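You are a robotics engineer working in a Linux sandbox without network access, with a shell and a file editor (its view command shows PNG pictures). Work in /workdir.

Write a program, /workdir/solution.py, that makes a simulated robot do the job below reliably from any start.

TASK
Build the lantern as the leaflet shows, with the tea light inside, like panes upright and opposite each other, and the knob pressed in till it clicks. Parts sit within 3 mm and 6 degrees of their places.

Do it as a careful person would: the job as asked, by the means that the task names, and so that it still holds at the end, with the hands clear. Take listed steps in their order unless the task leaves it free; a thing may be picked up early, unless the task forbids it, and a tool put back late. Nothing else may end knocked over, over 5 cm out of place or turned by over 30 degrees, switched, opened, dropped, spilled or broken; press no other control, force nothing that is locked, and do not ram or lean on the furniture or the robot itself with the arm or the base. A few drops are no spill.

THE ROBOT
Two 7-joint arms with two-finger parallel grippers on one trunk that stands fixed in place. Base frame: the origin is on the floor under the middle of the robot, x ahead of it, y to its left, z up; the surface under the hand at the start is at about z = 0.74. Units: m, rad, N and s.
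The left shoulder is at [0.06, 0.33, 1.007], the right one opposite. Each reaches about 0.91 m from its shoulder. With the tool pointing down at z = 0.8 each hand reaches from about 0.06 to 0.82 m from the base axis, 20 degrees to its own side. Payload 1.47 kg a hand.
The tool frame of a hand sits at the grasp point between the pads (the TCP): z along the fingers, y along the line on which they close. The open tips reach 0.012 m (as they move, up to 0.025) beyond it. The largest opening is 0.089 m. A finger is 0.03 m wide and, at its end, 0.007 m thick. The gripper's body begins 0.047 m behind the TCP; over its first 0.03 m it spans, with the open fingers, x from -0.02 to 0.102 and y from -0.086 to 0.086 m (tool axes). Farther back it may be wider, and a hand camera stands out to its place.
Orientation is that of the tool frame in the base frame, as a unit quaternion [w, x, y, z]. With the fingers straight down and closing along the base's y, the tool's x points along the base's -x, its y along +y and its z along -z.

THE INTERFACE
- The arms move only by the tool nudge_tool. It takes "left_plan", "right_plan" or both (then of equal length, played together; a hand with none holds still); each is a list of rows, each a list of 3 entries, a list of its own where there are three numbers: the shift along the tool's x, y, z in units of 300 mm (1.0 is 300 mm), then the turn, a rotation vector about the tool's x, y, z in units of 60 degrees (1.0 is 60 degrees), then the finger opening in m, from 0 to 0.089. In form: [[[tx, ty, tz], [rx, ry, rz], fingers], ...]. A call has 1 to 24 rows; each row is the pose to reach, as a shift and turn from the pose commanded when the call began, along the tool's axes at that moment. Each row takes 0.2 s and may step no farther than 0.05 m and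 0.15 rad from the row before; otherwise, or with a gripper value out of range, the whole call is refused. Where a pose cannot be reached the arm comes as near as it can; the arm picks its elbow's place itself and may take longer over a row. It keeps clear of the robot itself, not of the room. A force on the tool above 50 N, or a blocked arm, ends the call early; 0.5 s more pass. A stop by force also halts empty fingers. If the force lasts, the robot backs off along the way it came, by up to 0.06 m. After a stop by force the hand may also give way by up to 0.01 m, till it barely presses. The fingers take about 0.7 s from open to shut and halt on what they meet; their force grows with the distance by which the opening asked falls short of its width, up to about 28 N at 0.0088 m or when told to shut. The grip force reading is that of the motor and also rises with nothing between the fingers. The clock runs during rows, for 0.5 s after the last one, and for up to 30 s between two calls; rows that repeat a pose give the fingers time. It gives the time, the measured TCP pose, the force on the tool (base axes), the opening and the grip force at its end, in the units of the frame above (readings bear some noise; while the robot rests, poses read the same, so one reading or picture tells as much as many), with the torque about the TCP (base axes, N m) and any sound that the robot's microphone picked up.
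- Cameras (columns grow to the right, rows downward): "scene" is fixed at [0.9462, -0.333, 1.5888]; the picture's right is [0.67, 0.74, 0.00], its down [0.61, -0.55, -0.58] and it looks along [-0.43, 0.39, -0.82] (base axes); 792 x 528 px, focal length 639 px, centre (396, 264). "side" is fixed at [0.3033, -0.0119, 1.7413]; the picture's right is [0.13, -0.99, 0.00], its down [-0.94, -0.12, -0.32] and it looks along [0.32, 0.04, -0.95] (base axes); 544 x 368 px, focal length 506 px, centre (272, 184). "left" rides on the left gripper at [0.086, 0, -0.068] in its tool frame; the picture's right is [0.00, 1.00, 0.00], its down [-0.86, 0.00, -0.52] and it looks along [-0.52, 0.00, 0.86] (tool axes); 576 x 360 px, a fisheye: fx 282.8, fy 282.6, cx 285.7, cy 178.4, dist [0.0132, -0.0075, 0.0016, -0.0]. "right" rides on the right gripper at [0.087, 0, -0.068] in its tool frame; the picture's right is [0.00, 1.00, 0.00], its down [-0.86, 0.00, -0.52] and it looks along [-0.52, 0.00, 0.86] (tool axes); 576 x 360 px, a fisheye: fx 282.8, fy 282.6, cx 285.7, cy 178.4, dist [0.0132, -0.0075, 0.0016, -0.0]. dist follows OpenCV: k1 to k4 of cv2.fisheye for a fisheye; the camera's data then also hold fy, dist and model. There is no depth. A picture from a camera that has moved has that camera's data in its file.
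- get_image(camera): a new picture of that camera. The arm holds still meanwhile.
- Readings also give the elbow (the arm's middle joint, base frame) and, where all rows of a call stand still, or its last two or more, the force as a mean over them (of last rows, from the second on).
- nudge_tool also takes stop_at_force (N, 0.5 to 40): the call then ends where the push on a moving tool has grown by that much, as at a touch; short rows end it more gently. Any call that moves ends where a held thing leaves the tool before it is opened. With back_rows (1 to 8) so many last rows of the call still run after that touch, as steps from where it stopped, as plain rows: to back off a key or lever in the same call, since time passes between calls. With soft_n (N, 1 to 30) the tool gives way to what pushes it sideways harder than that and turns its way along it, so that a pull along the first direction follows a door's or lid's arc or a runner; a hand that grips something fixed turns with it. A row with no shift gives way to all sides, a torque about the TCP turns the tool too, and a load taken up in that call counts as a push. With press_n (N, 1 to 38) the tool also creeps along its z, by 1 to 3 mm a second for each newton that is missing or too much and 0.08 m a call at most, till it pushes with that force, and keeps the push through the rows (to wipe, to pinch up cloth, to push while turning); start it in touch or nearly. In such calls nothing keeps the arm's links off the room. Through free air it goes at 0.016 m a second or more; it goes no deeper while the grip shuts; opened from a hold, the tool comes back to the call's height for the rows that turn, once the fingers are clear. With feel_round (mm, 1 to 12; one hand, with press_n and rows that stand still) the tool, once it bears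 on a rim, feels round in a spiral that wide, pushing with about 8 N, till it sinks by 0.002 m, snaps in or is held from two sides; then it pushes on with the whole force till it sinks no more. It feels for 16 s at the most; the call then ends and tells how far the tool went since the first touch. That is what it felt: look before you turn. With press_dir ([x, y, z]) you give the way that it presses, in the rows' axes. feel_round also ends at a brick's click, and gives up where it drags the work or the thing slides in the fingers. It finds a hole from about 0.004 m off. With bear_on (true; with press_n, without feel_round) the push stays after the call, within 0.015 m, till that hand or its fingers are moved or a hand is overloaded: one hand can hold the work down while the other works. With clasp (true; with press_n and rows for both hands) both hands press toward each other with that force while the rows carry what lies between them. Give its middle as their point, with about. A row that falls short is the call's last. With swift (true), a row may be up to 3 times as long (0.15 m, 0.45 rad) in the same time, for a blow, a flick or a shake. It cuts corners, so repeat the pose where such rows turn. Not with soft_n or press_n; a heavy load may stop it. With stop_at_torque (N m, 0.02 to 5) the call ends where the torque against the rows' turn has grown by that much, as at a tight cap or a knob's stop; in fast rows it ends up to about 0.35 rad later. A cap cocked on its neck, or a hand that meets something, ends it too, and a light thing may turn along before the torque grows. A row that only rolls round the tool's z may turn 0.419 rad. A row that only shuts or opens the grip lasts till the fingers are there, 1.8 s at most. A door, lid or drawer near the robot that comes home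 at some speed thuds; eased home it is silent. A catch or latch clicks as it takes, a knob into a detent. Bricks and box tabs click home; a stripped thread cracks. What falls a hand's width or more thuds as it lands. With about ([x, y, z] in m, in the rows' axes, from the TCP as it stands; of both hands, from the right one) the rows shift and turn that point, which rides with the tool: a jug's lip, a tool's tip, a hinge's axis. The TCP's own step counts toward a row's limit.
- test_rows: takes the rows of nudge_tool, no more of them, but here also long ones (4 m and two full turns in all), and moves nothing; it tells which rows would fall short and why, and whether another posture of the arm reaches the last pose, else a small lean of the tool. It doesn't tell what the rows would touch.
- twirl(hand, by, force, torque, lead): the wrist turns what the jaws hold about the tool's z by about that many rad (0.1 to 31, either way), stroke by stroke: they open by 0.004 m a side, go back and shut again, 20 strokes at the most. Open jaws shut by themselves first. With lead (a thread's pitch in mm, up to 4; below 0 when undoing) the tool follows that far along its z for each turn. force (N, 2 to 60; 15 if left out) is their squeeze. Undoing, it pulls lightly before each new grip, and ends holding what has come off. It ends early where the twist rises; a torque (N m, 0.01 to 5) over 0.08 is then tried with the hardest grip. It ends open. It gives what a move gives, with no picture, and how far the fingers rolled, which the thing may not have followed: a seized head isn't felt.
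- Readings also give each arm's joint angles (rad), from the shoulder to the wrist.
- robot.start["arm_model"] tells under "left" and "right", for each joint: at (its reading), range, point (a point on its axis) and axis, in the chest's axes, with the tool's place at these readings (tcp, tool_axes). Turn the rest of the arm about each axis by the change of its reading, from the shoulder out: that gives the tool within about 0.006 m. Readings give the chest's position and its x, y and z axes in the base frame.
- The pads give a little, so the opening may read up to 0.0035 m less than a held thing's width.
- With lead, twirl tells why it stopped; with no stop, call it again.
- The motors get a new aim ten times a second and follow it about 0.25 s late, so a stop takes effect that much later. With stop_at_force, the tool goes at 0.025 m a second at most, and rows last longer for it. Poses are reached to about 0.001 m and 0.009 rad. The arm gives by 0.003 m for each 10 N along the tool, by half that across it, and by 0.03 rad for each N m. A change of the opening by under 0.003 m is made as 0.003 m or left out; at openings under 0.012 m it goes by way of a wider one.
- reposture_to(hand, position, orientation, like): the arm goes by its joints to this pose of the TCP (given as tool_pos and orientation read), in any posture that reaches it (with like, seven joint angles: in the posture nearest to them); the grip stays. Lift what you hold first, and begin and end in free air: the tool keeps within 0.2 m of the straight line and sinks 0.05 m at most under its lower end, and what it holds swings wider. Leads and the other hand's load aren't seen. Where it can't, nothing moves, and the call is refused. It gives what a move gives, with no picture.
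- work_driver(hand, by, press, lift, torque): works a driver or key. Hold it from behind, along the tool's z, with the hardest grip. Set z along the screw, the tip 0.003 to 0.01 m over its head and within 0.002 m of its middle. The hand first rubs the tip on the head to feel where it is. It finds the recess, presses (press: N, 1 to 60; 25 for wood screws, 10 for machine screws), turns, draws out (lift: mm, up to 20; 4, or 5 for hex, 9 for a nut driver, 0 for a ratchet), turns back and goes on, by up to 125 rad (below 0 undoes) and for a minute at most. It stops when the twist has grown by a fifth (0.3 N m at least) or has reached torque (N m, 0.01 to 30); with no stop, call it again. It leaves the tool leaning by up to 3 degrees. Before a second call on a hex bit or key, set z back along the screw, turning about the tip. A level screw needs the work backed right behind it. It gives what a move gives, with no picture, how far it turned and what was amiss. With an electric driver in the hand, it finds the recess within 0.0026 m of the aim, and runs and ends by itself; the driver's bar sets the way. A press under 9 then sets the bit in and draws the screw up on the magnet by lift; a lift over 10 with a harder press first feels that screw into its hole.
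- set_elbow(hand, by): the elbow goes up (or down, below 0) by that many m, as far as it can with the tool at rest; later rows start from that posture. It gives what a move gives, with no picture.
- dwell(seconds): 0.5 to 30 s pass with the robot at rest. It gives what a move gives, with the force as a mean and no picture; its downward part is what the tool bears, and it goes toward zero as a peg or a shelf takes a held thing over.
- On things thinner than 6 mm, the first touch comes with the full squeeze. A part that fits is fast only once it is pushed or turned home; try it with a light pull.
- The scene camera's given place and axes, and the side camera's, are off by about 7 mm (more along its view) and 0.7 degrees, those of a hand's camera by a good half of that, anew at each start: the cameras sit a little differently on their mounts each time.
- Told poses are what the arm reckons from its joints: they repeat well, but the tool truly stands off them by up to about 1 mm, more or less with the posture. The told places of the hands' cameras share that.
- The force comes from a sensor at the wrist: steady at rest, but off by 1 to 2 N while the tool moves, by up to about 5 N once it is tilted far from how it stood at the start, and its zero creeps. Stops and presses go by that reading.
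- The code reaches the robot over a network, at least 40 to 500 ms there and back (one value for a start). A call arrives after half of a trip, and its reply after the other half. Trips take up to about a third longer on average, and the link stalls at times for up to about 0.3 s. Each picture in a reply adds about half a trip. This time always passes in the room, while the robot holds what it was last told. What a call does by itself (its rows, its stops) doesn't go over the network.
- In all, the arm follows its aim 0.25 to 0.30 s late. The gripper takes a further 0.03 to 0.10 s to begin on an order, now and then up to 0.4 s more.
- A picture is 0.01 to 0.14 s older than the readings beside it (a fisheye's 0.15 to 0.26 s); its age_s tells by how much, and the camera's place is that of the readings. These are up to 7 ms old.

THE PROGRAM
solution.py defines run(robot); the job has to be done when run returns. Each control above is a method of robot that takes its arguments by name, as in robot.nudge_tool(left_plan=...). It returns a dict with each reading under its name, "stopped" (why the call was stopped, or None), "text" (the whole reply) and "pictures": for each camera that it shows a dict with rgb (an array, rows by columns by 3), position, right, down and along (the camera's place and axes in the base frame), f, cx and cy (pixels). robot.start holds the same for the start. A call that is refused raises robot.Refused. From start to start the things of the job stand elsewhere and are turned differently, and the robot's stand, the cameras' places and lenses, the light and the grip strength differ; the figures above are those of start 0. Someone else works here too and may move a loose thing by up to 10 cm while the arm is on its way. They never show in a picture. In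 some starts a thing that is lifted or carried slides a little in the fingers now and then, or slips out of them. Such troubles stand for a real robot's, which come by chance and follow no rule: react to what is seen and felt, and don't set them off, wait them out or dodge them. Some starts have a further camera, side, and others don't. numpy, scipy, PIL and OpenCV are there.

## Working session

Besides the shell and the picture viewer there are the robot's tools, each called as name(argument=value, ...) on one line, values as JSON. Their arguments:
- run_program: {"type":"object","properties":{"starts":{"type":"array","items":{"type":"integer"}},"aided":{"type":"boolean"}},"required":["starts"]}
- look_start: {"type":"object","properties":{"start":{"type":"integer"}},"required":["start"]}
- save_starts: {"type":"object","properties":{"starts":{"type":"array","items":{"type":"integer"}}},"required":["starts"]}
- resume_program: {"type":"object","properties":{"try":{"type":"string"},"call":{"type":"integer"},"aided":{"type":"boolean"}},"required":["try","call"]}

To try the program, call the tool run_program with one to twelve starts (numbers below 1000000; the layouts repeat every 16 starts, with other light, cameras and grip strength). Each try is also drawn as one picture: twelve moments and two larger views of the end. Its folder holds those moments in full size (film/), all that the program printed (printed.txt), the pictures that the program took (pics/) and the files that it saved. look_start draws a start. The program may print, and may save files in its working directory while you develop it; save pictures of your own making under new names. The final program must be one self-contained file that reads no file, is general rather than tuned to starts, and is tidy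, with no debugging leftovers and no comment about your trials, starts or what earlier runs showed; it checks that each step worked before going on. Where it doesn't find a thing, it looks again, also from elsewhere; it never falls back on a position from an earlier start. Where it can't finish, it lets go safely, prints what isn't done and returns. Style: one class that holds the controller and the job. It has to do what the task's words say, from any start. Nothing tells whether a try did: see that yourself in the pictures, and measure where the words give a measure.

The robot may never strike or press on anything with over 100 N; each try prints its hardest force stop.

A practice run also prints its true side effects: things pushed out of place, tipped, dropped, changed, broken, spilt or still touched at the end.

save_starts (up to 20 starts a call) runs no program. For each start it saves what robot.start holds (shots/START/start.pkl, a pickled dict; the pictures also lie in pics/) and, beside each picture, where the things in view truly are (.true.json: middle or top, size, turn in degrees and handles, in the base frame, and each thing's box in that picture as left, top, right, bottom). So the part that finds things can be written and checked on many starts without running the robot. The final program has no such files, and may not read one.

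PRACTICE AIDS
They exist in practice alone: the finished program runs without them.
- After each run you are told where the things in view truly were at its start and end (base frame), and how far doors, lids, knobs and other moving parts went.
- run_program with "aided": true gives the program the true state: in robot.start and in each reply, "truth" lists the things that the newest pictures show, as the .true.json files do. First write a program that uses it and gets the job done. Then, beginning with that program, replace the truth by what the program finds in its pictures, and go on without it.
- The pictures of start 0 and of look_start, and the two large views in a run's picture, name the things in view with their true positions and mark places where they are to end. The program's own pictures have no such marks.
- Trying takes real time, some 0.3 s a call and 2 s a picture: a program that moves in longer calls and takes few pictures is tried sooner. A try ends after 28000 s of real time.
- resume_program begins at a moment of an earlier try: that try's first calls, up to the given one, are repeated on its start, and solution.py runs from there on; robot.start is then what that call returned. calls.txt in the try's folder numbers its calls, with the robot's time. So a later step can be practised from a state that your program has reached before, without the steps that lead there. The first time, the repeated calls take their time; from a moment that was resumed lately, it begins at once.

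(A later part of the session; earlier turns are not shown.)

```bash
cd /workdir; cat src/60_job.py
```

```text
    # ---- Knowing the lantern

    def open_slots(self):
        """The empty slots of the leaflet's first unfinished step."""
        empty = [slot for slot in self.slots if slot.part is None]
        return [slot for slot in empty if slot.kind == empty[0].kind]

    def progress(self):
        return sum(slot.part is not None for slot in self.slots)

    def bearers(self, slot):
        under = {'red pane': 'post', 'green pane': 'post', 'frame': 'post', 'roof': 'frame', 'knob': 'roof'}.get(slot.kind)
        return [other for other in self.slots if other.kind == under and other.part and norm((other.pose - slot.pose)[:2, 3]) < 65]

    def seat(self, slot):
        """The pose for a slot, taken from the tops of the parts that it will touch."""
        bearers = self.bearers(slot)
        if not bearers:
            return self.base.pose @ slot.pose
        corners = np.array(slab(12, 12, *[bearers[0].part.shape.high[2]] * 2))
        nominal = np.vstack([moved(self.base.pose @ other.pose, corners) for other in bearers])
        actual = np.vstack([moved(other.part.pose, corners) for other in bearers])
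        a, b = ((points - points.mean(0)) @ (1, 1j, 0) for points in (nominal, actual))
        shift = pose(actual.mean(0) * (1, 1, 0)) @ yawed(np.angle(b @ a.conj(), deg=True)) @ pose(-nominal.mean(0) * (1, 1, 0))
        return shift @ self.base.pose @ slot.pose

    def sitting(self, part, slot):
        """A part's pose, turned as its slot has it, if it sits there; the knob may still want pressing. Else None."""
        spec, slack = KINDS[part.kind], 4.5 if part.kind == 'knob' else 1
        for flip, turn in itertools.product(spec.flips, spec.turns):
            where = part.pose @ flip @ yawed(turn)
            off = inv(self.base.pose @ slot.pose) @ where
            if (norm(off[:2, 3]) < 4.5 and abs(off[2, 3]) < 3.5 * slack
                    and norm(turn_of(off)[:2]) < 3.5 * slack and abs(turn_of(off)[2]) < 9):
                return where
        return None

    def admit(self, part, slot):
        """Counts a part to the lantern if it sits in a slot, and no farther off its seat than the fit allows."""
        where = self.sitting(part, slot)
        if where is not None:
            off, freedom = inv(self.seat(slot)) @ where, KINDS[part.kind].freedom
            state = np.clip(np.r_[off[:3, 3], turn_of(off)], -freedom, freedom)
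            part.pose, slot.part = self.seat(slot) @ pose(state[:3], state[3:]), part
        return where is not None

    def crooked(self):
        """The slots whose posts lean. A light touch tips a post, and it may stay jammed so."""
        return [slot for slot in self.slots if slot.kind == 'post' and slot.part and tilt_of(slot.part.pose) > 1.7]

    def plumb(self, slots, views):
        """Sees which of the posts in some slots have come to lean, or stand upright again."""
        for slot in [slot for slot in slots if slot.kind == 'post' and slot.part]:
            marks = [(0.5, slot.part.pose)]
            for turn in (UPRIGHT, (5, 0, 0), (-5, 0, 0), (0, 5, 0), (0, -5, 0)):
                trial = self.new_thing('post', self.base.pose @ slot.pose @ pose(turn=turn), None)
                support = fit([trial], self.scenery(slot.part), views, (0.3, 0.3, 0.3, 3, 3, 0.5), (8, 4, 2), axes=trial.pose)
                marks.append((support - 0.05 * any(turn), trial.pose))
                if support > 0.8:
                    break
            found = max(marks, key=lambda mark: mark[0])[1]
            if among(slot, self.crooked()) or tilt_of(found) > 1.7:
                slot.part.pose = found

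    def dismiss(self, slot):
        """Counts a slot's part as loose again, and so the panes that it bears."""
        for other in [other for other in self.slots if other.part and among(slot, self.bearers(other))] + [slot]:
            other.part.doubt, other.part = ANY_WAY, None

    def confirm_lantern(self, views):
        """Empties the slots of parts that have been upset. Those that others have shut in stay as they are."""
        filled = [slot for slot in self.slots if slot.part is not None]
        filled = filled[-1:] if self.slots[-3].part else filled[1:]
        self.plumb(filled, views)
        for slot in filled[::-1]:
            share, shown = filling(slot.part, self.scenery(slot.part), views)
            if shown > 0.2 and share < 0.3 and self.measure(Record(**vars(slot.part)), views, (2, 2), [0.3] * 6) < 0.15:
                self.things = self.scenery(slot.part)
                self.dismiss(slot)

    def intruders(self):
        """The loose parts that lie on the base or reach over it, and not where they belong."""
        parts = [thing for name, spec in KINDS.items() if spec.depth for thing in self.loose(name)
                 if all(self.sitting(thing, slot) is None for slot in self.open_slots() if slot.kind == name)]
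        skins = [moved(inv(self.base.pose) @ part.pose, part.shape.skin) for part in parts]
        return [part for part, skin in zip(parts, skins) if ((abs(skin[:, :2]).max(1) < 58) & (skin[:, 2] > 13)).any()]

    # ---- Choosing grasps

    def effort(self, hand, tools, rise):
        """The cost of tool poses that the hand must also reach from above, and their postures; NaN out of reach."""
        _, first, index = np.unique(tools.reshape(-1, 16).round(2) + 0.0, axis=0, return_index=True, return_inverse=True)
        distinct, arm = tools.reshape(-1, 4, 4)[first], self.arms[hand]
        low, high = np.full((2, len(first), 7), np.nan)
        upright = lean_of(distinct) < 103
        low[upright] = solve(arm, distinct[upright])
        reached = ~np.isnan(low[:, 0])
        if reached.any():
            high[reached] = solve_from(arm, raised(rise) @ distinct[reached], low[reached])
        costs = np.maximum(strain(low), strain(high)) + 0.3 * lean_of(distinct) + 70 * np.maximum(0, -distinct[:, 2, 0]) ** 2
        return costs[index].reshape(tools.shape[:-2]), low[index].reshape(*tools.shape[:-2], 7)

    def crowding(self, part, tool, grasp, opening):
        """The cost of having the hand on a part, shut and open, among the other things."""
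        obstacles, pieces = self.scenery(part), gripper(tool, opening)
        if (gap_between(gripper(tool, grasp.width), [], 1) < 0.1 or gap_between(pieces, obstacles, 1) < 0.6
                or gap_between(gripper(tool, max(0, grasp.width - 5))[:2], obstacles, 1, -np.inf) < 0.3):
            return np.inf
        gap = min(gap_between(gripper(tool @ raised(-back), opening), obstacles, 8) for back in (7, 22, 40))
        return 6 * (8 - gap) + 2 * overreach(pieces) if gap > 0.5 else np.inf

    def plan(self, part, errands):
        """The best hand, grasp and errand for a part, or None. Each errand has a goal and a cost."""
        spec, options = KINDS[part.kind], []
        goals, tolls = np.array([errand.goal for errand in errands]), np.array([errand.cost for errand in errands])
        grasps = [Record(start=part.pose @ flip, **vars(grasp)) for flip in spec.flips for grasp in spec.grasps
                  if lean_of(part.pose @ flip @ grasp.tool) < 64]
        for hand in HANDS if grasps else ():
            pick, first = self.effort(hand, np.array([grasp.start @ grasp.tool for grasp in grasps]), 45)
            tools = goals[:, None] @ np.array([grasp.tool for grasp in grasps])
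            place, second = self.effort(hand, tools, spec.depth + spec.sag + 20)
            if part.kind == 'knob':  # its hole is not to be seen with the camera underneath
                place[tools[..., 2, 0] < -0.4] = np.nan
            costs = pick + place + tolls[:, None] + [grasp.cost for grasp in grasps] + 1.5 * abs(first - second).max(2)
            costs += self.dice.uniform(0, 15 * self.setbacks[self.progress()], costs.shape)
            options += [(costs[g, k], hand, g, k, first[k], second[g, k]) for g, k in np.argwhere(np.isfinite(costs))]
        best, at_pick = None, {}
        for cost, hand, g, k, *postures in sorted(options):
            if best is not None and cost >= best.cost:
                break
            grasp, tool = grasps[k], grasps[k].start @ grasps[k].tool
            if k not in at_pick:
                fits = part is self.base or gap_between(gripper(tool, grasp.opening), [part], 2) > 0.5
                at_pick[k] = self.crowding(part, tool, grasp, grasp.opening) if fits else np.inf
            cost += at_pick[k]
            if cost < (best.cost if best else np.inf):
                cost += max(self.crowding(part, where @ grasp.tool, grasp, grasp.width + 9) for where in (goals[g], *errands[g].via))
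            if cost < (best.cost if best else np.inf) and headroom(self.arms[hand], np.array(postures), self.scenery(part)).min() > 12:
                best = Record(cost=cost, hand=hand, grasp=grasp, errand=errands[g])
        return best

    def errands_to(self, slots, turns):
        return [errand_to(raised(short) @ self.seat(slot) @ yawed(turn), short, slot, turn, short)
                for slot in slots for turn in turns for short in KINDS[slot.kind].shorts]

    def bare_spot(self, things):
        """A place on the table that is in easy reach and far from some things."""
        spots = np.array([(x, y) for x in range(430, 700, 15) for y in range(-420, 421, 15)])
        points = np.vstack([moved(thing.pose, thing.shape.skin[:120])[:, :2] for thing in things])
        room = np.minimum(norm(spots[:, None] - points, axis=2).min(1), 130)
        return spots[(room - 0.15 * norm(spots - (540, 0), axis=1)).argmax()]

    def detours(self, part, errands):
        """Errands that put a part where it can be taken in a better way: on a bare stretch of the table, or in its block.

        As a last resort it is put on the table as it is held, to tip over there.
        """
        spot = self.bare_spot(self.scenery(part))
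        attitudes = [(turn, height) for turn, height in table_attitudes(part.kind) if turn[2, 2] > -0.9]
        goals = [pose((*(spot - moved(turn, part.shape.middle)[:2]), height)) @ turn for turn, height in attitudes[::len(attitudes) // 14 + 1]]
        goals += [where for spec, where in self.homes if spec is KINDS[part.kind] and not self.overlaps(self.new_thing(part.kind, where, None))]
        result = []
        for goal in goals:
            onward = self.plan(Record(**{**vars(part), 'pose': goal}), errands)
            cost = onward.cost if onward else 900 - 300 * goal[2, 2] + self.dice.uniform(0, 60)
            result += [errand_to(goal @ yawed(spin), cost) for spin in KINDS[part.kind].turns]
        points = moved(part.pose, part.shape.skin)
        foot = pose((*-points.mean(0)[:2], -points[:, 2].min())) @ part.pose
        return result + [errand_to(yawed(yaw, (*spot, TABLE)) @ foot, 1400) for yaw in range(0, 360, 45)]

    def choose(self, part, slots):
        """How to put a part into one of some slots or, if no grasp allows that, where it can be grasped anew."""
        errands = self.errands_to(slots, KINDS[part.kind].turns)
        choice = self.plan(part, errands)
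        if choice is None and part.kind == 'post':
            choice = self.plan(part, self.errands_to(slots, QUARTERS))
        return choice or self.plan(part, self.detours(part, errands))

    def nearest(self, part, shift=(0, 0, 0)):
        """The gap between a part, when shifted, and the thing closest to it; and that thing."""
        points = moved(part.pose, part.shape.skin) + shift
        return min(((distance(thing.shape, moved(inv(thing.pose), points)).min(), thing) for thing in self.scenery(part)),
                   key=lambda entry: entry[0])

    def plan_push(self, part, options):
        """Of some strokes of the shut fingers, the best that a free hand can make without touching other things; or None."""
        tools = np.reshape([[option.tool, pose(option.way) @ option.tool] for option in options], (-1, 2, 4, 4))
        hands = [hand for hand in HANDS if options and self.held[hand] is None]
        costs = np.array([self.effort(hand, tools, 45)[0].max(1) + [option.cost for option in options] for hand in hands])
        others = [thing for thing in self.scenery(part) if not among(thing, self.held.values())]
        for side, k in sorted(np.argwhere(np.isfinite(costs)), key=lambda index: costs[tuple(index)]):
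            best = options[k]
            if all(gap_between(gripper(pose(shift) @ best.tool, 0), others, 2) > 1.2
                   for shift in (*np.linspace(0, best.way, 7), -30 * best.tool[:3, 2])):
                return hands[side], best
        return None

    def plan_shove(self, part):
        """A stroke that takes a part towards more room: a push on its side, or a drag with the fingers pressed on a flat face.

        A knob on its head is pushed over.
        """
        points, others, options = moved(part.pose, part.shape.skin), self.scenery(part), []
        crowd, (gap, wall) = np.vstack([moved(thing.pose, thing.shape.skin[:200]) for thing in others]), self.nearest(part)
        level = points[:, 2].min() + (21 if part.kind == 'knob' and part.pose[2, 2] < -0.9 else 2)
        face = np.flatnonzero(part.shape.normals @ part.pose[2, :3] > 0.88)[:12 * (KINDS[part.kind].turns != ALL_ROUND)]
        for turn, length in itertools.product(range(0, 360, 30), (40, 70, 110, 160)):
            axes = levelled(wall.pose, 0) @ yawed(turn)
            way, local = length * axes[:3, 0], moved(inv(axes), points)
            if min(self.nearest(part, way * share + (0, 0, 4))[0] for share in np.linspace(0, 1, 9)) < min(2, gap) - 1:
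                continue
            room = norm((crowd - points.mean(0) - way)[:, :2], axis=1) - 0.4 * (crowd[:, 2] - TABLE)
            stretch = min(self.stretch(hand, points.mean(0) + way) for hand in HANDS)
            cost = (0.3 * length - 3 * min(70, room.min()) + max(580, stretch) + 4 * max(650, stretch)
                    + 5 * max(150, abs(points.mean(0)[0] + way[0] - 570)))
            middle = local.mean(0)
            options += [stroke(cost + 2 * abs(aside), axes, (local[:, 0].min() - 10, middle[1] + aside, level), yaw, pitch, way, 0.8)
                        for aside in range(-15, 16, 3) for yaw in (90, 270) for pitch in (0, -12, 12, -24, 24, -40, 40)]
            options += [stroke(cost + 30 + norm(point - middle - (20, 0, 0)), axes, point + (0, 0, 2), yaw, pitch, way, -1.5)
                        for point in local[face] for yaw in QUARTERS for pitch in (0, -25, 25, -45, 45)]
        return self.plan_push(part, options)

    def plan_straightening(self, slot):
        """A push on the head of a leaning post that ends where its side will be when it stands upright."""
        upright, head = self.base.pose @ slot.pose, slab(18, 18, 92, 105)
        axes = yawed(np.angle(slot.part.pose[:2, 2] @ (-1, -1j), deg=True), moved(upright, (0, 0, 95)))
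        start, end = (moved(inv(axes) @ where, head)[:, 0].min() for where in (slot.part.pose, upright))
        return self.plan_push(slot.part, [stroke(0, axes, (start - 14, 0, -2), yaw, pitch, (end - start + 6.5) * axes[:3, 0])
< truncated lines 230-324 >
...e):
            self.reach(hand, [self.resting_pose(hand)])
        self.focus = slot.part.pose[:2, 3]
        for last in (False, False, True):
            self.plumb([slot], self.inspect(self.free_hand(self.focus), slot.part))
            if not among(slot, self.crooked()):
                return
            choice = None if last else self.plan_straightening(slot)
            if choice is not None:
                self.push(*choice)
        self.dismiss(slot)
        raise RuntimeError('a post does not stand upright')

    def fetch(self, slots):
        """Takes up a part for one of some slots, unless it sits there already; but first any other that is in the way."""
        name = slots[0].kind
        if not self.loose(name):
            raise RuntimeError(f'no {name} is to be seen')
        part = min(self.loose(name) + self.intruders(), key=lambda thing: (
            thing.kind != name or all(self.sitting(thing, slot) is None for slot in slots), thing.snags, thing.kind == name,
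            norm((thing.pose - self.base.pose)[:2, 3]) / (3 if thing.doubt == ANY_WAY else 1)))
        views = self.examine(part)
        if part.kind != name:
            choice = self.plan(part, self.detours(part, self.errands_to([slot for slot in self.slots if slot.kind == part.kind], (0,))))
        elif any(self.admit(part, slot) for slot in slots):
            return self.confirm_lantern(views)
        else:
            choice = self.choose(part, slots)
        if choice is None:
            part.snags += 1
            self.shove(part, views)
            raise RuntimeError(f'the {part.kind} could not be grasped as it lay')
        self.take(part, choice, views)

    def settle_base(self):
        """If the base should be slid elsewhere, takes up a part that is in its way, or else the base."""
        way, hindrances = self.plan_slide()
        choice, part = None, [*hindrances, self.base][0]
        if way is not None:
            views, errands = self.examine(part), [errand_to(way[-1], via=way[1:-1])]
            if hindrances:
                spot = self.bare_spot(self.scenery(part) + [self.new_thing('base', where, None) for where in way])
                errands = [errand_to(pose((*spot - part.pose[:2, 3], 0)) @ part.pose @ yawed(turn)) for turn in KINDS[part.kind].turns]
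            choice = self.plan(part, errands)
        self.settled = choice is None
        if choice is not None:
            self.take(part, choice, views)

    # ---- Putting

    def watch(self, hand, drop):
        """Brings the free hand to where its camera sees the foot of the held part from the side; a knob, between the fingers."""
        helper, part = other_hand(hand), self.held[hand]
        across = part.pose[:3, 0] if part.kind.endswith('pane') else np.cross(self.tool(hand)[:3, 1], UP) * (part.kind != 'knob')
        self.jaws[helper] = 89.0
        self.reach(helper, self.vantages(helper, part.pose[:3, 3], 285, (-26, -36, -46), subject=part, across=across, drop=drop))

    def sight(self, hand):
        """Pictures from both hands. The lantern is measured in the first one that shows it well; the other is made to agree."""
        own, side, group = self.look(hand), self.look(other_hand(hand)), self.lantern()
        carry(group, levelled(self.base.pose, TABLE))
        before = self.base.pose
        first = fit(group, self.things, [own], (2, 2, 0.7, 0.1, 0.1, 1.5), (6, 3, 2), axes=before)
        carry(group, self.base.pose if first > 0.55 else before)
        before = self.base.pose
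        second = fit(group, self.things, [side], (3, 3, 1.5, 0.3, 0.3, 1.5), (8, 4, 2, 2), axes=before)
        leads = second > max(0.55, first + 0.1) and first < 0.7
        carry(group + [side], levelled(self.base.pose, TABLE) if leads else before)
        if max(first, second) < 0.42:
            raise RuntimeError('the lantern is not where it was seen')
        return [own, side] if second > 0.35 and not self.parked(other_hand(hand)) else [own]

    def gauge(self, hand, slot):
        """Measures the parts that will bear the held one, and how that lies in the fingers: it may have slid or swung."""
        views, part, tool = self.sight(hand), self.held[hand], self.tool(hand)
        self.plumb(self.bearers(slot), views)
        for bearer in self.bearers(slot):
            doubt = np.minimum((0.5, 0.5, 0.1, 0.3, 0.3, 1), KINDS[bearer.kind].freedom + 0.002)
            fit([bearer.part], self.things, views, doubt, (3, 2), axes=bearer.part.pose)
        axes = tool @ pose((0, 0, 15), (0, np.degrees(np.arctan2(-tool[2, 0], -tool[2, 2])), 0))
        others, marks = self.scenery(part), []
        for slide, swing in itertools.product(range(0, 19 + KINDS[part.kind].sag, 9), (0, -9, 9)):
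            trial = Record(**{**vars(part), 'pose': axes @ pose((0, 0, slide), (0, swing, 0)) @ inv(axes) @ part.pose})
            support = fit([trial], others, views, (1, 0.4, 5, 0.4, 2, 0.01), (10, 5, 2, 2), axes=axes)
            marks.append((support - 0.1 * bool(slide or swing), trial.pose))
            if marks[-1][0] > 0.8:
                break
        part.pose = max(marks, key=lambda mark: mark[0])[1]
        part.grip = inv(tool) @ part.pose

    def line_up(self, hand, goal):
        """Brings the held part's foot over a goal. The joints settle a little differently at each approach."""
        part, wish = self.held[hand], goal
        self.straight(hand, wish @ inv(part.grip), 5)
        for allowed in (0.35, 0.4, 0.45, 0.5, 0.6):
            miss = (goal - part.pose)[:3, 3] * (1, 1, 0)
            if norm(miss) < allowed:
                break
            wish = pose(0.5 * miss) @ wish
            self.follow(hand, [raised(rise) @ wish @ inv(part.grip) for rise in (5, 5, 0, 0)])

    def sink(self, hand, depth, force):
        """Lowers the hand until it meets something, gently at both ends of the way."""
        drops, self.tare = [0.0], self.reading[hand + '_wrist_force'][2]
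        while drops[-1] < depth:
            drops.append(drops[-1] + (5 if 12 < drops[-1] < depth - 18 else 1.3))
        self.follow(hand, [raised(-drop) @ self.aim[hand] for drop in drops[1:]], stop_at_force=force)

    def press(self, hand, forces, over):
        """Pushes down with one force after another until the knob clicks, keeping the hand over a pose; then eases off."""
        for force in [*forces, 2]:
            if force == 2 or not self.clicked:
                back = pose((over - self.tool(hand))[:3, 3] * (1, 1, 0))
                self.follow(hand, [back @ self.aim[hand]] * 6, press_n=float(np.clip(force + self.tare, 1, 38)),
                            press_dir=(-self.aim[hand][2, :3]).tolist())

    def stick_knob(self, hand, slot):
        """Presses the held knob down, ever harder, until it will stand by itself. Returns whether its peg is in the hole.

        The peg's depth is judged both from the top of the roof and from where the knob was at the first touch.
        """
        knob, roof = self.held[hand], self.bearers(slot)[0].part
        self.sink(hand, 11, 3)
        start, touch = self.tool(hand), knob.pose[2, 3]
        for force in (11, 14, 17, 20, 23, 26):
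            self.press(hand, (force - 5, force), start)
            self.gauge(hand, slot)
            *aside, height = (inv(roof.pose @ raised(roof.shape.high[2])) @ knob.pose)[:3, 3]
            depth, aligned = min(KINDS['knob'].depth - height, 1 + touch - knob.pose[2, 3]), norm(aside) < 4 and tilt_of(knob.pose) < 12
            if self.clicked or depth > 2.2 or not aligned:
                break
        return self.clicked or (depth > 1.3 and aligned)

    def thread_pane(self, hand, errand, goal):
        """Lowers the held pane into its grooves. If it misses one, it tips the post with too little force to feel."""
        pane = self.held[hand]
        for height in (74, errand.short):
            self.sink(hand, (pane.pose - goal)[2, 3] - height, 4)
            self.plumb(self.bearers(errand.slot), self.sight(hand))
            if (pane.pose - goal)[2, 3] > height + 4.5 or self.crooked():
                return False
        return True

    def insert(self, hand, errand, goal):
        """Lowers the held part from just over its seat. Returns whether it went in."""
        part, depth = self.held[hand], KINDS[errand.slot.kind].depth
        if part.kind == 'knob':
            return self.stick_knob(hand, errand.slot)
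        if errand.short:
            return self.thread_pane(hand, errand, goal)
        self.sink(hand, depth + 9, 4 if part.kind == 'tea light' else 8)
        return (part.pose - goal)[2, 3] < min(4.5, 0.55 * depth)

    def release(self, hand):
        part, self.held[hand] = self.held[hand], None
        self.set_jaws(hand, min(89, part.width + 10))
        self.straight(hand, self.aim[hand] @ raised(-40), 8)

    def put(self, hand, errand):
        """Puts the held part into its slot and checks that it sits there."""
        part, slot = self.held[hand], errand.slot
        spec = KINDS[part.kind]
        hover = spec.depth + spec.sag + 20
        self.travel(hand, raised(hover) @ self.seat(slot) @ yawed(errand.turn) @ inv(part.grip), hover - errand.short)
        self.watch(hand, hover)
        if spec.sag:
            self.gauge(hand, slot)
            self.straight(hand, raised(spec.depth + 15) @ self.seat(slot) @ yawed(errand.turn) @ inv(part.grip), 8)
        for trial in TRIALS:
            self.gauge(hand, slot)
            if self.crooked():
                return
            goal, aside = self.seat(slot) @ yawed(errand.turn), unit(self.tool(hand)[:3, 1] * (1, 1, 0))
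            shift = spec.play * (trial[0] * np.cross(aside, (0, 0, 1)) + trial[1] * aside)
            self.line_up(hand, pose(shift) @ raised(spec.depth + 3) @ goal)
            if self.insert(hand, errand, goal):
                break
            self.straight(hand, raised(max(5, spec.depth + 6 - (part.pose - goal)[2, 3])) @ self.aim[hand], 8)
        else:
            raise RuntimeError(f'the {part.kind} does not go in')
        place = inv(self.base.pose) @ (part.pose if part.kind == 'knob' else goal)
        part.pose, part.doubt = self.base.pose @ place, ANY_WAY
        self.release(hand)
        views = self.sight(hand)
        part.pose = self.base.pose @ place
        agreement = self.measure(part, views, (5, 3, 2), (0.5, 0.5, 2, 0.7, 0.7, 1))
        if agreement > (0.35 if errand.short else 0.6) and self.admit(part, slot):
            self.confirm_lantern(views)
        else:
            self.plumb(self.slots, views)

    def set_down(self, hand, goal):
        """Puts the held part on the table or back where it was taken from."""
        part = self.held[hand]
        if part is self.base:
            return self.slide_base(hand, goal)
        hover = 22 + KINDS[part.kind].sag
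        self.travel(hand, raised(hover + 6) @ goal @ inv(part.grip), hover + 6)
        for trial in TRIALS[:6]:
            self.line_up(hand, pose((*trial, hover)) @ goal)
            self.sink(hand, hover + 6, 4)
            if (part.pose - goal)[2, 3] < 6:
                break
        self.release(hand)
        part.doubt = ANY_WAY

    def slide_base(self, hand, goal):
        """Leads the base along the table: its rim gives too little hold to carry it over other things."""
        self.straight(hand, raised(1) @ goal @ inv(self.base.grip), 4, stop_at_force=6)
        self.release(hand)
        self.examine(self.base)

    def press_knob(self):
        """Presses on the knob with the shut fingers, ever harder, until it clicks."""
        knob = self.slots[-1].part
        over = moved(knob.pose, (0, 0, knob.shape.high[2] + finger_tip(0) + 12))
        tools = np.array([downward(yaw, 0, over) for yaw in range(0, 360, 20)])
        costs = np.nan_to_num([self.effort(hand, tools, 20)[0] for hand in HANDS], nan=1e9)
        side, k = np.unravel_index(costs.argmin(), costs.shape)
        hand = HANDS[side]
        self.jaws[hand] = 0.0
        self.travel(hand, tools[k], 20)
        self.sight(hand)
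        self.straight(hand, pose((moved(knob.pose, (0, 0, knob.shape.high[2])) - over) * (1, 1, 0)) @ tools[k])
        self.sink(hand, 19, 3)
        if self.reading['stopped']:
            self.press(hand, (9, 15, 21, 27, 33, 38), self.tool(hand))
        self.straight(hand, raised(40) @ self.aim[hand], 8)
        if not self.clicked:
            raise RuntimeError('the knob has not clicked')

    # ---- The job

    def advance(self):
        """Does the next thing that is needed."""
        holder, slots = next((hand for hand in HANDS if self.held[hand]), None), self.open_slots()
        if not self.surveyed:
            self.survey()
        elif holder and self.errand.slot is None:
            self.set_down(holder, self.errand.goal)
        elif self.crooked() and (holder or not self.intruders()):
            self.straighten(self.crooked()[0])
        elif holder and among(self.errand.slot, slots):
            self.put(holder, self.errand)
        elif holder:
            self.set_down(holder, self.held[holder].origin)
        elif not self.settled:
            self.settle_base()
        elif slots:
            self.fetch(slots)
        elif not self.clicked:
            self.press_knob()
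        else:
            self.check()

    def check(self):
        """Looks the finished lantern over from a few sides."""
        middle = moved(self.base.pose, (0, 0, 130))
        views = self.observe(self.free_hand(middle), middle, (260, 260, 260), pitches=(0, -14, -28))
        self.find_lantern(views)
        self.confirm_lantern(views)
        self.finished = not self.open_slots()

    def stand_back(self):
        """Puts down what is held and takes both hands away."""
        for hand in HANDS:
            try:
                if self.held[hand]:
                    self.set_down(hand, self.held[hand].origin)
                self.withdraw()
            except (RuntimeError, self.robot.Refused) as trouble:
                print(f'While standing back: {trouble}.')

    def build(self):
        for hand in HANDS:
            self.unfold(hand)
        for _ in range(100):
            done = self.progress()
            if self.finished or self.setbacks[done] > 9:
                break
            try:
                self.advance()
            except (RuntimeError, self.robot.Refused) as trouble:
                print(f'Setback: {trouble}.')
                self.setbacks[done] += 1
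                self.surveyed = False
                for part in filter(None, self.held.values()):
                    if self.setbacks[done] % 2 == 0:
                        self.errand = errand_to(part.origin)
        self.stand_back()
        undone = [slot.kind for slot in self.slots if slot.part is None] + ['click of the knob'] * (not self.clicked)
        print(f"Not done: {', '.join(undone)}." if undone else 'The lantern is built.')


def run(robot):
    LanternBuilder(robot).build()
```

```bash
cd /workdir; cat src/50_class.py
```

```text
class LanternBuilder:
    """Drives the robot through the leaflet. A step that goes wrong raises RuntimeError and is begun afresh."""

    def __init__(self, robot):
        self.robot, self.reading = robot, robot.start
        self.arms = {hand: arm_of(robot.start, hand) for hand in HANDS}
        self.aim = {hand: self.tool(hand) for hand in HANDS}
        self.jaws = {hand: min(89.0, self.width(hand)) for hand in HANDS}
        self.mount = {hand: np.eye(4) for hand in HANDS}
        self.held, self.errand, self.dice = dict.fromkeys(HANDS), None, np.random.default_rng(0)
        self.things, self.homes, self.base, self.focus, self.tare = [], [], None, None, 0.0
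        self.calibrated = self.surveyed = self.settled = self.clicked = self.finished = False
        self.slots = [Record(kind=name, pose=where, part=None) for name, where in LEAFLET]
        self.setbacks = [0] * (len(self.slots) + 1)

    # ---- Readings and motion

    def tool(self, hand):
        result = pose(np.array(self.reading[hand + '_tool_pos']) * 1000)
        result[:3, :3] = Rotation.from_quat(np.roll(self.reading[hand + '_orientation'], -1)).as_matrix()
        return result

    def width(self, hand):
        return self.reading[hand + '_width'] * 1000

    def joints(self, hand):
        return np.array(self.reading[hand + '_joint angles'])

    def note(self, hand, reading, goal):
        """Takes in the reply to a move. Returns whether the hand got to its goal."""
        self.reading = reading
        self.clicked |= 'snap' in reading['text'] or 'click' in reading['text']
        error = inv(goal) @ self.tool(hand)
        arrived = not reading['stopped'] and norm(error[:3, 3]) < 4 and norm(turn_of(error)) < 2.5
        self.aim[hand] = goal @ pose(error[:3, 3] / 2, turn_of(error) / 2) if arrived else self.tool(hand)
        for side, part in self.held.items():
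            if part is not None:
                part.pose = self.tool(side) @ part.grip
                part.shape, self.focus = shape_of(part.kind, part.pose), part.pose[:2, 3]
                if self.width(side) < max(part.width - 6, part.width / 3):
                    self.held[side], self.things = None, self.scenery(part)
                    raise RuntimeError(f'the {part.kind} slipped out of the fingers')
        if 'blocked' in str(reading['stopped']):
            raise RuntimeError(f'the {hand} arm was blocked')
        return arrived

    def follow(self, hand, way, **options):
        """Leads a hand through a list of poses. Returns whether it got to the last."""
        for first in range(0, len(way), 24):
            rows = inv(self.aim[hand]) @ np.array(way[first:first + 24])
            plan = [[(row[:3, 3] / 300).tolist(), (turn_of(row) / 60).tolist(), self.jaws[hand] / 1000] for row in rows]
            reading = self.robot.nudge_tool(**{hand + '_plan': plan}, **options)
            if not self.note(hand, reading, self.aim[hand] @ rows[-1]):
                return False
        return True

    def line(self, start, goal, step):
        turn, shift = turn_of(inv(start) @ goal), (goal - start)[:3, 3]
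        count = int(max(norm(shift) / step, norm(turn) / 6)) + 1
        return [pose(shift * share) @ start @ pose(turn=turn * share) for share in np.arange(1, count + 1) / count]

    def straight(self, hand, goal, step=15, **options):
        way = self.line(self.aim[hand], goal, step)
        return self.follow(hand, way + way[-1:] * (not options), **options)

    def set_jaws(self, hand, opening):
        self.jaws[hand] = float(opening)
        self.follow(hand, [self.aim[hand]] * 3)

    # ---- Keeping clear

    def scenery(self, without=None):
        return [thing for thing in self.things if thing is not without]

    def obstacles(self, hand, without=None):
        other = other_hand(hand)
        return [thing for thing in self.scenery(without) if thing is not self.held[hand]] + gripper(
            self.tool(other), self.width(other))

    def clearance(self, hand, tool, opening):
        part = self.held[hand]
        load = [Record(shape=part.shape, pose=raised(-sag) @ tool @ part.grip) for sag in {0, KINDS[part.kind].sag}] if part else []
        return gap_between(gripper(tool, self.width(hand) if part else opening) + load, self.obstacles(hand))

    def elbow_room(self, hand, joints, drop=0):
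        """For rows of joint angles: the gap to the other arm, also when that has sunk by drop."""
        other = other_hand(hand)
        theirs = limbs(self.arms[other], self.joints(other)[None])[0]
        theirs, own = np.vstack([theirs - (0, 0, drop * share, 0) for share in (0, 0.5, 1)]), limbs(self.arms[hand], joints)[:, :, None]
        return (norm(own[..., :3] - theirs[:, :3], axis=-1) - own[..., 3] - theirs[:, 3]).min((1, 2))

    def route(self, hand, goal, berth, drop):
        """The lowest way to a pose that gives all things a berth and leaves the arm room to sink by drop; or None."""
        arm, start, now, obstacles = self.arms[hand], self.tool(hand), self.joints(hand), self.obstacles(hand)
        ends = np.r_[solve(arm, goal[None]), solve_from(arm, goal[None], now[None])]
        costs = np.nan_to_num(strain(ends) + 2 * abs(ends - now).max(1), nan=1e9)
        costs[headroom(arm, np.nan_to_num(ends), obstacles, drop) < 5] = 1e9
        opening = max(self.width(hand), self.jaws[hand])
        tight = [(tool[:3, 3], self.clearance(hand, tool, opening) - 2) for tool in (start, goal)]
        spill = 25 + max(overreach(gripper(tool, opening)) for tool in (start, goal))

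        def room(joints):
            return np.minimum(self.elbow_room(hand, joints), headroom(arm, joints, obstacles)).min()

        def clear(tool):
            margin = min(berth, *[gap + 0.25 * norm(tool[:3, 3] - at) for at, gap in tight])
            return self.clearance(hand, tool, opening) >= margin and overreach(gripper(tool, opening)) < spill

        for aside, end in itertools.product((0, 120, 240), ends[np.argsort(costs)][np.sort(costs) < 1e9]):
            for level in min(start[2, 3], goal[2, 3]) + np.array([0, 20, 45, 75, 110, 160, 220, 290]):
                stops = [*self.climb(arm, start, now, level, aside), *self.climb(arm, goal, end, level, aside)[::-1]]
                if np.isnan(stops).any():
                    continue
                joints = np.vstack([np.linspace(a, b, int(abs(b - a).max() / 0.01) + 2) for a, b in zip(stops, stops[1:])])
                way = forward(arm, joints)[0]
                if room(joints[::4]) > min(5, room(now[None]) - 5) and all(map(clear, thinned(way, 24, 6))):
                    return thinned(way, 45, 8) + [goal, goal]
        return None

    def climb(self, arm, tool, joints, level, aside):
        """Postures that raise a pose to a level, move it aside towards the arm's own side and draw it into reach."""
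        shoulder = arm.points[0]
        shift = np.array([0, np.clip(shoulder[1] - tool[1, 3], -aside, aside), max(0, level - tool[2, 3])])
        if not shift.any():
            return [joints]
        inward, count = unit((shoulder - tool[:3, 3]) * (1, 1, 0)), int(norm(shift) // 70) + 1
        trials = np.array([pose(inward * pull + shift * step / count) @ tool
                           for step in range(1, count + 1) for pull in range(0, 150, 15)])
        found = solve_from(arm, trials, np.tile(joints, (len(trials), 1))).reshape(count, -1, 7)
        return [joints, *[postures[np.isnan(postures[:, 0]).argmin()] for postures in found]]

    def reach(self, hand, goals, drop=0):
        """Goes to the first of some poses that has a clear way. Returns whether it got to one."""
        for _ in range(3):
            way = next(filter(None, (self.route(hand, goal, berth, drop) for berth in (25, 10, 4) for goal in goals)), None)
            if way is None or self.follow(hand, way):
                return way is not None
            if self.reading['stopped']:
                raise RuntimeError(f'the {hand} hand was held up on its way')
        return False

    def travel(self, hand, goal, drop):
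        """Goes to a pose from which the hand is to sink by drop."""
        self.park(other_hand(hand))
        if not self.reach(hand, [goal], drop) or headroom(self.arms[hand], self.joints(hand)[None], self.obstacles(hand), drop) < -5:
            raise RuntimeError(f'the {hand} hand has no clear way')

    def resting_pose(self, hand):
        side = 1 if hand == 'left' else -1
        return downward(180 + 60 * side, 0, (370, 540 * side, TABLE + 320))

    def park(self, hand):
        """Takes an empty hand out of the way; if the other one bars its way, that goes first."""
        for side in (hand, other_hand(hand), hand):
            if self.held[hand] is None and self.held[side] is None and not self.parked(hand):
                self.reach(side, [self.resting_pose(side)])

    def parked(self, hand):
        return norm((self.tool(hand) - self.resting_pose(hand))[:3, 3]) < 20

    def way_out(self, hand):
        """The direction in which to lift the held part: straight up, unless it lies aslant under something."""
        part, obstacles = self.held[hand], self.obstacles(hand)
        pieces = gripper(self.tool(hand), part.width) + [part]
        ways = [UP] + [moved(yawed(yaw) @ pose(turn=(0, slant, 0)), UP) for slant in (25, 50) for yaw in range(0, 360, 45)]

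        def snags(way):
            return sum(gap_between([Record(shape=piece.shape, pose=pose(step * way) @ piece.pose) for piece in pieces], obstacles, 1)
                       < -0.3 for step in range(6, 100, 8))

        return min(ways, key=snags) if abs(part.pose[2, 2]) < 0.97 and snags(UP) else UP

    def lift(self, hand, least, way=UP):
        """Raises the held part until it is clear of all things. The base is only eased off the table."""
        rise = next((rise for rise in range(least, 170, 10) if self.clearance(hand, pose(rise * way) @ self.aim[hand], 0) > 12), 35)
        self.straight(hand, pose(way * (1 if self.held[hand] is self.base else rise)) @ self.aim[hand], 6)

    def withdraw(self):
        """Frees the hands from whatever they are close to, and parks the empty ones."""
        for hand in HANDS:
            if self.held[hand]:
                self.lift(hand, 0)
            elif self.jaws[hand] == 0 or self.clearance(hand, self.tool(hand), self.width(hand)) < 12:
                self.set_jaws(hand, min(89, self.width(hand) + 8))
                self.straight(hand, raised(10) @ self.aim[hand] @ raised(-40), 8)
        for hand in HANDS:
            self.park(hand)

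    def unfold(self, hand):
        """Takes an arm that is high above the table to its resting pose, with the elbow up and the wrist untwisted."""
        goal = self.resting_pose(hand)
        with contextlib.suppress(self.robot.Refused):
            self.note(hand, self.robot.reposture_to(
                hand=hand, position=(goal[:3, 3] / 1000).tolist(), like=solve(self.arms[hand], goal[None])[0].tolist(),
                orientation=np.roll(Rotation.from_matrix(goal[:3, :3]).as_quat(), 1).tolist()), goal)

    # ---- Looking

    def look(self, hand):
        picture = self.robot.get_image(camera=hand)['pictures'][hand]
        told = pose(np.array(picture['position']) * 1000)
        told[:3, :3] = Rotation.from_matrix(np.array([picture[k] for k in ('right', 'down', 'along')]).T).as_matrix()
        view = Record(hand=hand, told=told, pose=told @ self.mount[hand], lens=np.r_[picture['dist'][::-1], 1],
                      focal=np.array([picture['f'], picture['fy']]), centre=np.array([picture['cx'], picture['cy']]),
                      rig=[piece for side in HANDS for piece in gripper(self.tool(side), self.width(side), side != hand)])
        read_colours(view, picture['rgb'])
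        return view

    def vantages(self, hand, target, span, pitches=(12, 0, -14), views=(), subject=None, across=(0, 0, 0), floor=0, drop=0):
        """The best few tool poses from which the camera sees a point from about a range.

        It looks from other sides than the views did, and square to the direction across. The subject is in
        plain sight. The hand is no lower than floor, and leaves the other hand room to sink by drop.
        """
        tools = np.array([downward(yaw, pitch, target) @ pose((-86, 0, 68) - np.array([-0.42, 0, 0.91]) * span * factor)
                          for yaw in range(0, 360, 20) for pitch in pitches for factor in (1, 1.25)])
        postures, eyes = solve(self.arms[hand], tools), tools[:, :3] @ (86, 0, -68, 1)
        costs = strain(postures) + 9 * abs(postures - self.joints(hand)).max(1) + 40 * np.log(norm(eyes - target, axis=1))
        costs += 70 * (unit((eyes - target) * (1, 1, 0)) @ across) ** 2
        room = self.elbow_room(hand, np.nan_to_num(postures), drop)
        costs += np.where(room < 15, np.nan, 0.7 * np.maximum(0, 70 - room))
        for view in views:
            apart = np.degrees(np.arccos(np.clip(unit(eyes - target) @ unit(view.pose[:3, 3] - target), -1, 1)))
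            costs += 1.5 * np.maximum(0, 45 - apart)
        for k in np.flatnonzero(np.isfinite(costs)):
            if tools[k, 2, 3] < floor or self.clearance(hand, tools[k], 89) < 30 or overreach(gripper(tools[k], 89)) > 5:
                costs[k] = np.nan
            elif subject is not None:
                rays = moved(subject.pose, subject.shape.skin[:80]) - eyes[k]
                hidden = cast(self.obstacles(hand, subject), eyes[k], unit(rays))[0] < norm(rays, axis=1) - 2
                weights = np.exp(-norm(rays + eyes[k] - target, axis=1) / 30)
                costs[k] += 120 * hidden @ weights / weights.sum()
        return tools[np.argsort(costs)[:min(6, np.isfinite(costs).sum())]]

    def observe(self, hand, target, spans, views=(), **wishes):
        """The given views and new pictures of a point, from one range after another."""
        views, self.jaws[hand] = list(views), 89.0
        for span in spans:
            if self.reach(hand, self.vantages(hand, target, span, views=views, **wishes)):
                views.append(self.look(hand))
        return views

    def inspect(self, hand, thing, spans=(190, 190), views=()):
        across = thing.pose[:3, :3] @ (0.8 * thing.kind.endswith('pane'), 0, 0.8 * (thing.kind == 'post'))
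        return self.observe(hand, moved(thing.pose, thing.shape.middle), spans, views, subject=thing, across=across)

    def stretch(self, hand, point):
        return norm(point[..., :2] - self.arms[hand].points[0, :2], axis=-1)

    def free_hand(self, point):
        """The empty hand that is nearest to a point, with the other one out of its way."""
        hand = min(HANDS, key=lambda side: (self.held[side] is not None, self.stretch(side, point)))
        self.park(other_hand(hand))
        return hand

    def overview(self, places, spans):
        """Pictures of places on the table from high above."""
        targets = [np.array([x, y, TABLE]) for x, y in places]
        return [view for at in targets for view in self.observe(self.free_hand(at), at, spans, floor=TABLE + min(spans) - 130)]

    def new_thing(self, name, where, doubt):
        return Record(kind=name, shape=shape_of(name, where), pose=where, doubt=doubt, snags=0)

    def measure(self, thing, views, reaches=(5, 3, 2), doubt=None):
        """Refines a thing's pose. Returns how well it then agrees with the views, from 0 to 1."""
        views = [view for view in views if norm((view.pose - thing.pose)[:3, 3]) < 560]
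        support = fit([thing], self.things, views, thing.doubt if doubt is None else doubt, reaches)
        return support * min(1, filling(thing, self.scenery(thing), views)[0] / (0.4 if thing.kind == 'tea light' else 0.65))

    def overlaps(self, thing):
        points = moved(thing.pose, thing.shape.skin[:200])
        return any((distance(other.shape, moved(inv(other.pose), points))
                    < (3 if KINDS[other.kind] is KINDS[thing.kind] else -1)).mean() > 0.25 for other in self.things)

    def hunches(self, name):
        """Poses at which a thing would be in its slot, or in a row with or under the posts and panes found so far."""
        poses = [self.base.pose @ slot.pose for slot in self.open_slots() if self.base and slot.kind == name]
        for thing in self.things:
            upright = thing.pose[2, 2] > 0.99
            if upright and thing.kind == 'post' and name == 'post block':
                poses += [levelled(thing.pose, TABLE) @ yawed(turn) @ pose((shift, 0, 0))
                          for turn in (0, 90) for shift in range(-104, 105, 52)]
            if upright and thing.kind.endswith('pane') and name == 'pane block':
                poses += [levelled(thing.pose, TABLE) @ yawed(90, (0, shift, 0)) for shift in range(-75, 76, 50)]
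            if upright and thing.kind.endswith('pane') and name.endswith('pane'):
                poses += [levelled(thing.pose, TABLE + 5) @ pose((0, shift, 0)) for shift in range(-150, 151, 50)]
        return np.reshape(poses, (-1, 4, 4))

    def search(self, name, families, views, least):
        """Adds those things of a kind that show in the views. Each family holds likely poses and the doubt about them."""
        found = []
        for poses, doubt in [family for family in families if len(family[0])]:
            form = shape_of(name, poses[0])
            for other in self.things:
                if other.kind in (name, 'frame', 'base') and len(poses):
                    middles = moved(inv(other.pose), poses[:, :3, :3] @ form.middle + poses[:, :3, 3])
                    poses = poses[distance(other.shape, middles) > (8 if other.kind == name or doubt != ANY_WAY else 0)]
            for where in best_poses(form, poses[:2500], views, self.missing(name) + 2, np.minimum(doubt, (2, 2, 2, 5, 5, 5))):
                thing = self.new_thing(name, where, doubt)
                found.append((self.measure(thing, views, (4, 2.5, 2)) - 0.06 * (doubt == ANY_WAY), thing))
        for agreement, thing in sorted(found, key=lambda entry: -entry[0]):
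            if self.missing(name) > 0 and agreement > least and not self.overlaps(thing):
                self.things.append(thing)

    def missing(self, name):
        return KINDS[name].count - sum(thing.kind == name for thing in self.things)

    def wanted(self):
        return [name for name, spec in KINDS.items() if spec.rests and self.missing(name) > 0]

    def take_stock(self, views):
        """Searches for all things that are not known: as they were laid out and, after a mishap, in any attitude."""
        known = list(self.things)
        space = carve(views, known, 200 if known else 132)
        for least in (0.3, 0.36, 0.45):
            for name in self.wanted():
                lean = 2 if name.endswith(' pane') or name == 'knob' else 0.3
                doubt = (3, 3, 0.5, lean, lean, 8)
                self.search(name, [(self.hunches(name), doubt)], views, least)
                if self.missing(name) > 0:
                    self.search(name, [(propose(space, name, KINDS[name].rests), doubt)]
                                + [(propose(space, name, attitudes), ANY_WAY) for attitudes in mishaps(name) if known], views, least)
            for thing in [thing for thing in self.things if not among(thing, known)][::-1]:
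                if self.measure(thing, views, (4, 2.5, 2)) < 0.45:
                    self.things = self.scenery(thing)
        for frame in self.loose('frame'):
            if abs(frame.pose[2, 3] - TABLE - 14) < 3 and not among(frame, known):
                self.things = [thing for thing in self.things if thing.kind != 'frame rest']
                self.things.append(self.new_thing('frame rest', raised(-14) @ frame.pose, None))

    def loose(self, name):
        return [thing for thing in self.things if thing.kind == name and not among(thing, self.lantern()[1:])]

    def confirm_loose(self, views):
        """Forgets the loose things that should show in the views and don't."""
        for thing in [thing for thing in self.things if thing.doubt and not among(thing, self.lantern() + list(self.held.values()))]:
            trial, others = Record(**vars(thing)), self.scenery(thing)
            if filling(thing, others, [view for view in views if norm((view.pose - thing.pose)[:3, 3]) < 480])[1] > 0.4:
                self.things = others
                if self.measure(trial, views) > 0.4:
                    self.things.append(thing)
                    thing.pose = thing.pose if abs(moved(trial.pose - thing.pose, thing.shape.skin)).max() < 2.5 else trial.pose

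    def find_lantern(self, views):
        """Measures the lantern anew; if it has been moved, finds its base and takes the parts on it along."""
        group, before = self.lantern(), self.base.pose
        shown = filling(self.base, self.things, views)[1]
        if shown < 0.1 or fit(group, self.things, views, (3, 3, 0.3, 0.1, 0.1, 3)) > 0.45:
            return
        self.things = [thing for thing in self.things if not among(thing, group)]
        poses = propose(carve(views, self.things, 15), 'base', KINDS['base'].rests)
        found = [before]
        for where in best_poses(SHAPES['base'], poses[norm((poses - before)[:, :3, 3], axis=1) < 140][:2500], views, 3, (3, 3, 0, 0, 0, 3)):
            found.append(min((where @ yawed(turn) for turn in QUARTERS), key=lambda trial: norm(turn_of(inv(before) @ trial))))
        self.things, marks = self.things + group, []
        for where in found:
            carry(group, where)
            marks.append((fit(group, self.things, views, (3, 3, 0.3, 0.1, 0.1, 3)), self.base.pose))
        carry(group, max(marks, key=lambda mark: mark[0])[1])

    def survey(self):
        """Brings the list of things up to date: looks where it last worked, then over ever more of the table."""
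        self.withdraw()
        sweeps = [([(x + self.dice.uniform(-15, 15), y) for y in (450, 250, 50, -300, -100)], (400, 400)) for x in (600, 440, 730)]
        views = []
        for places, spans in [([self.focus], (400, 330, 330, 330, 400))] * (self.focus is not None) + sweeps:
            views = views[-14:] + self.overview(places, spans)
            if not self.calibrated:
                self.calibrate(views)
            if self.base is not None:
                self.find_lantern(views)
                self.confirm_lantern(views)
            self.confirm_loose(views)
            self.take_stock(views)
            self.base = next((thing for thing in self.things if thing.kind == 'base'), None)
            if not self.wanted():
                break
        if self.base is None:
            raise RuntimeError('the base is not to be seen')
        self.surveyed = True

    def lantern(self):
        return [self.base] + [slot.part for slot in self.slots if slot.part is not None]

    def calibrate(self, views):
        """Finds how each camera really sits on its hand, from pictures of the base."""
        space = carve(views, [], 15)
        poses = propose(space, 'base', KINDS['base'].rests)[:2500]
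        cells = ((poses[:, :3, 3] + (0, 0, 12) - space.low) / space.step).round().astype(int)
        solid = space.agreement[np.ravel_multi_index(cells.T, space.size, mode='clip'), LIGHT] > 0.4
        found = best_poses(SHAPES['base'], poses[solid], views, 3, (3, 3, 0, 0, 0, 3))
        if not found:
            raise RuntimeError('the base is not to be seen')
        base = self.new_thing('base', found[0], None)
        for hand in HANDS[::-1]:
            self.park(other_hand(hand))
            close = self.observe(hand, moved(base.pose, (0, 0, 14)), (300, 240, 280, 240, 240), floor=TABLE + 175)
            mount, far = np.eye(4), [view for view in views if view.hand == hand]
            if len(close) < 3 or fit([base], [], close, (8, 8, 0.3, 0.1, 0.1, 4), (14, 9, 5, 3, 2, 2), mount=mount) < 0.75:
                raise RuntimeError('the pictures of the base disagree')
            for view in far:
                view.pose = view.told @ mount
            fit([base], [], close + far, (8, 8, 0.3, 0.1, 0.1, 4), (8, 5, 3, 2, 2), mount=mount)
            self.mount[hand] = mount
            views += close[::2]
        self.calibrated = True
```

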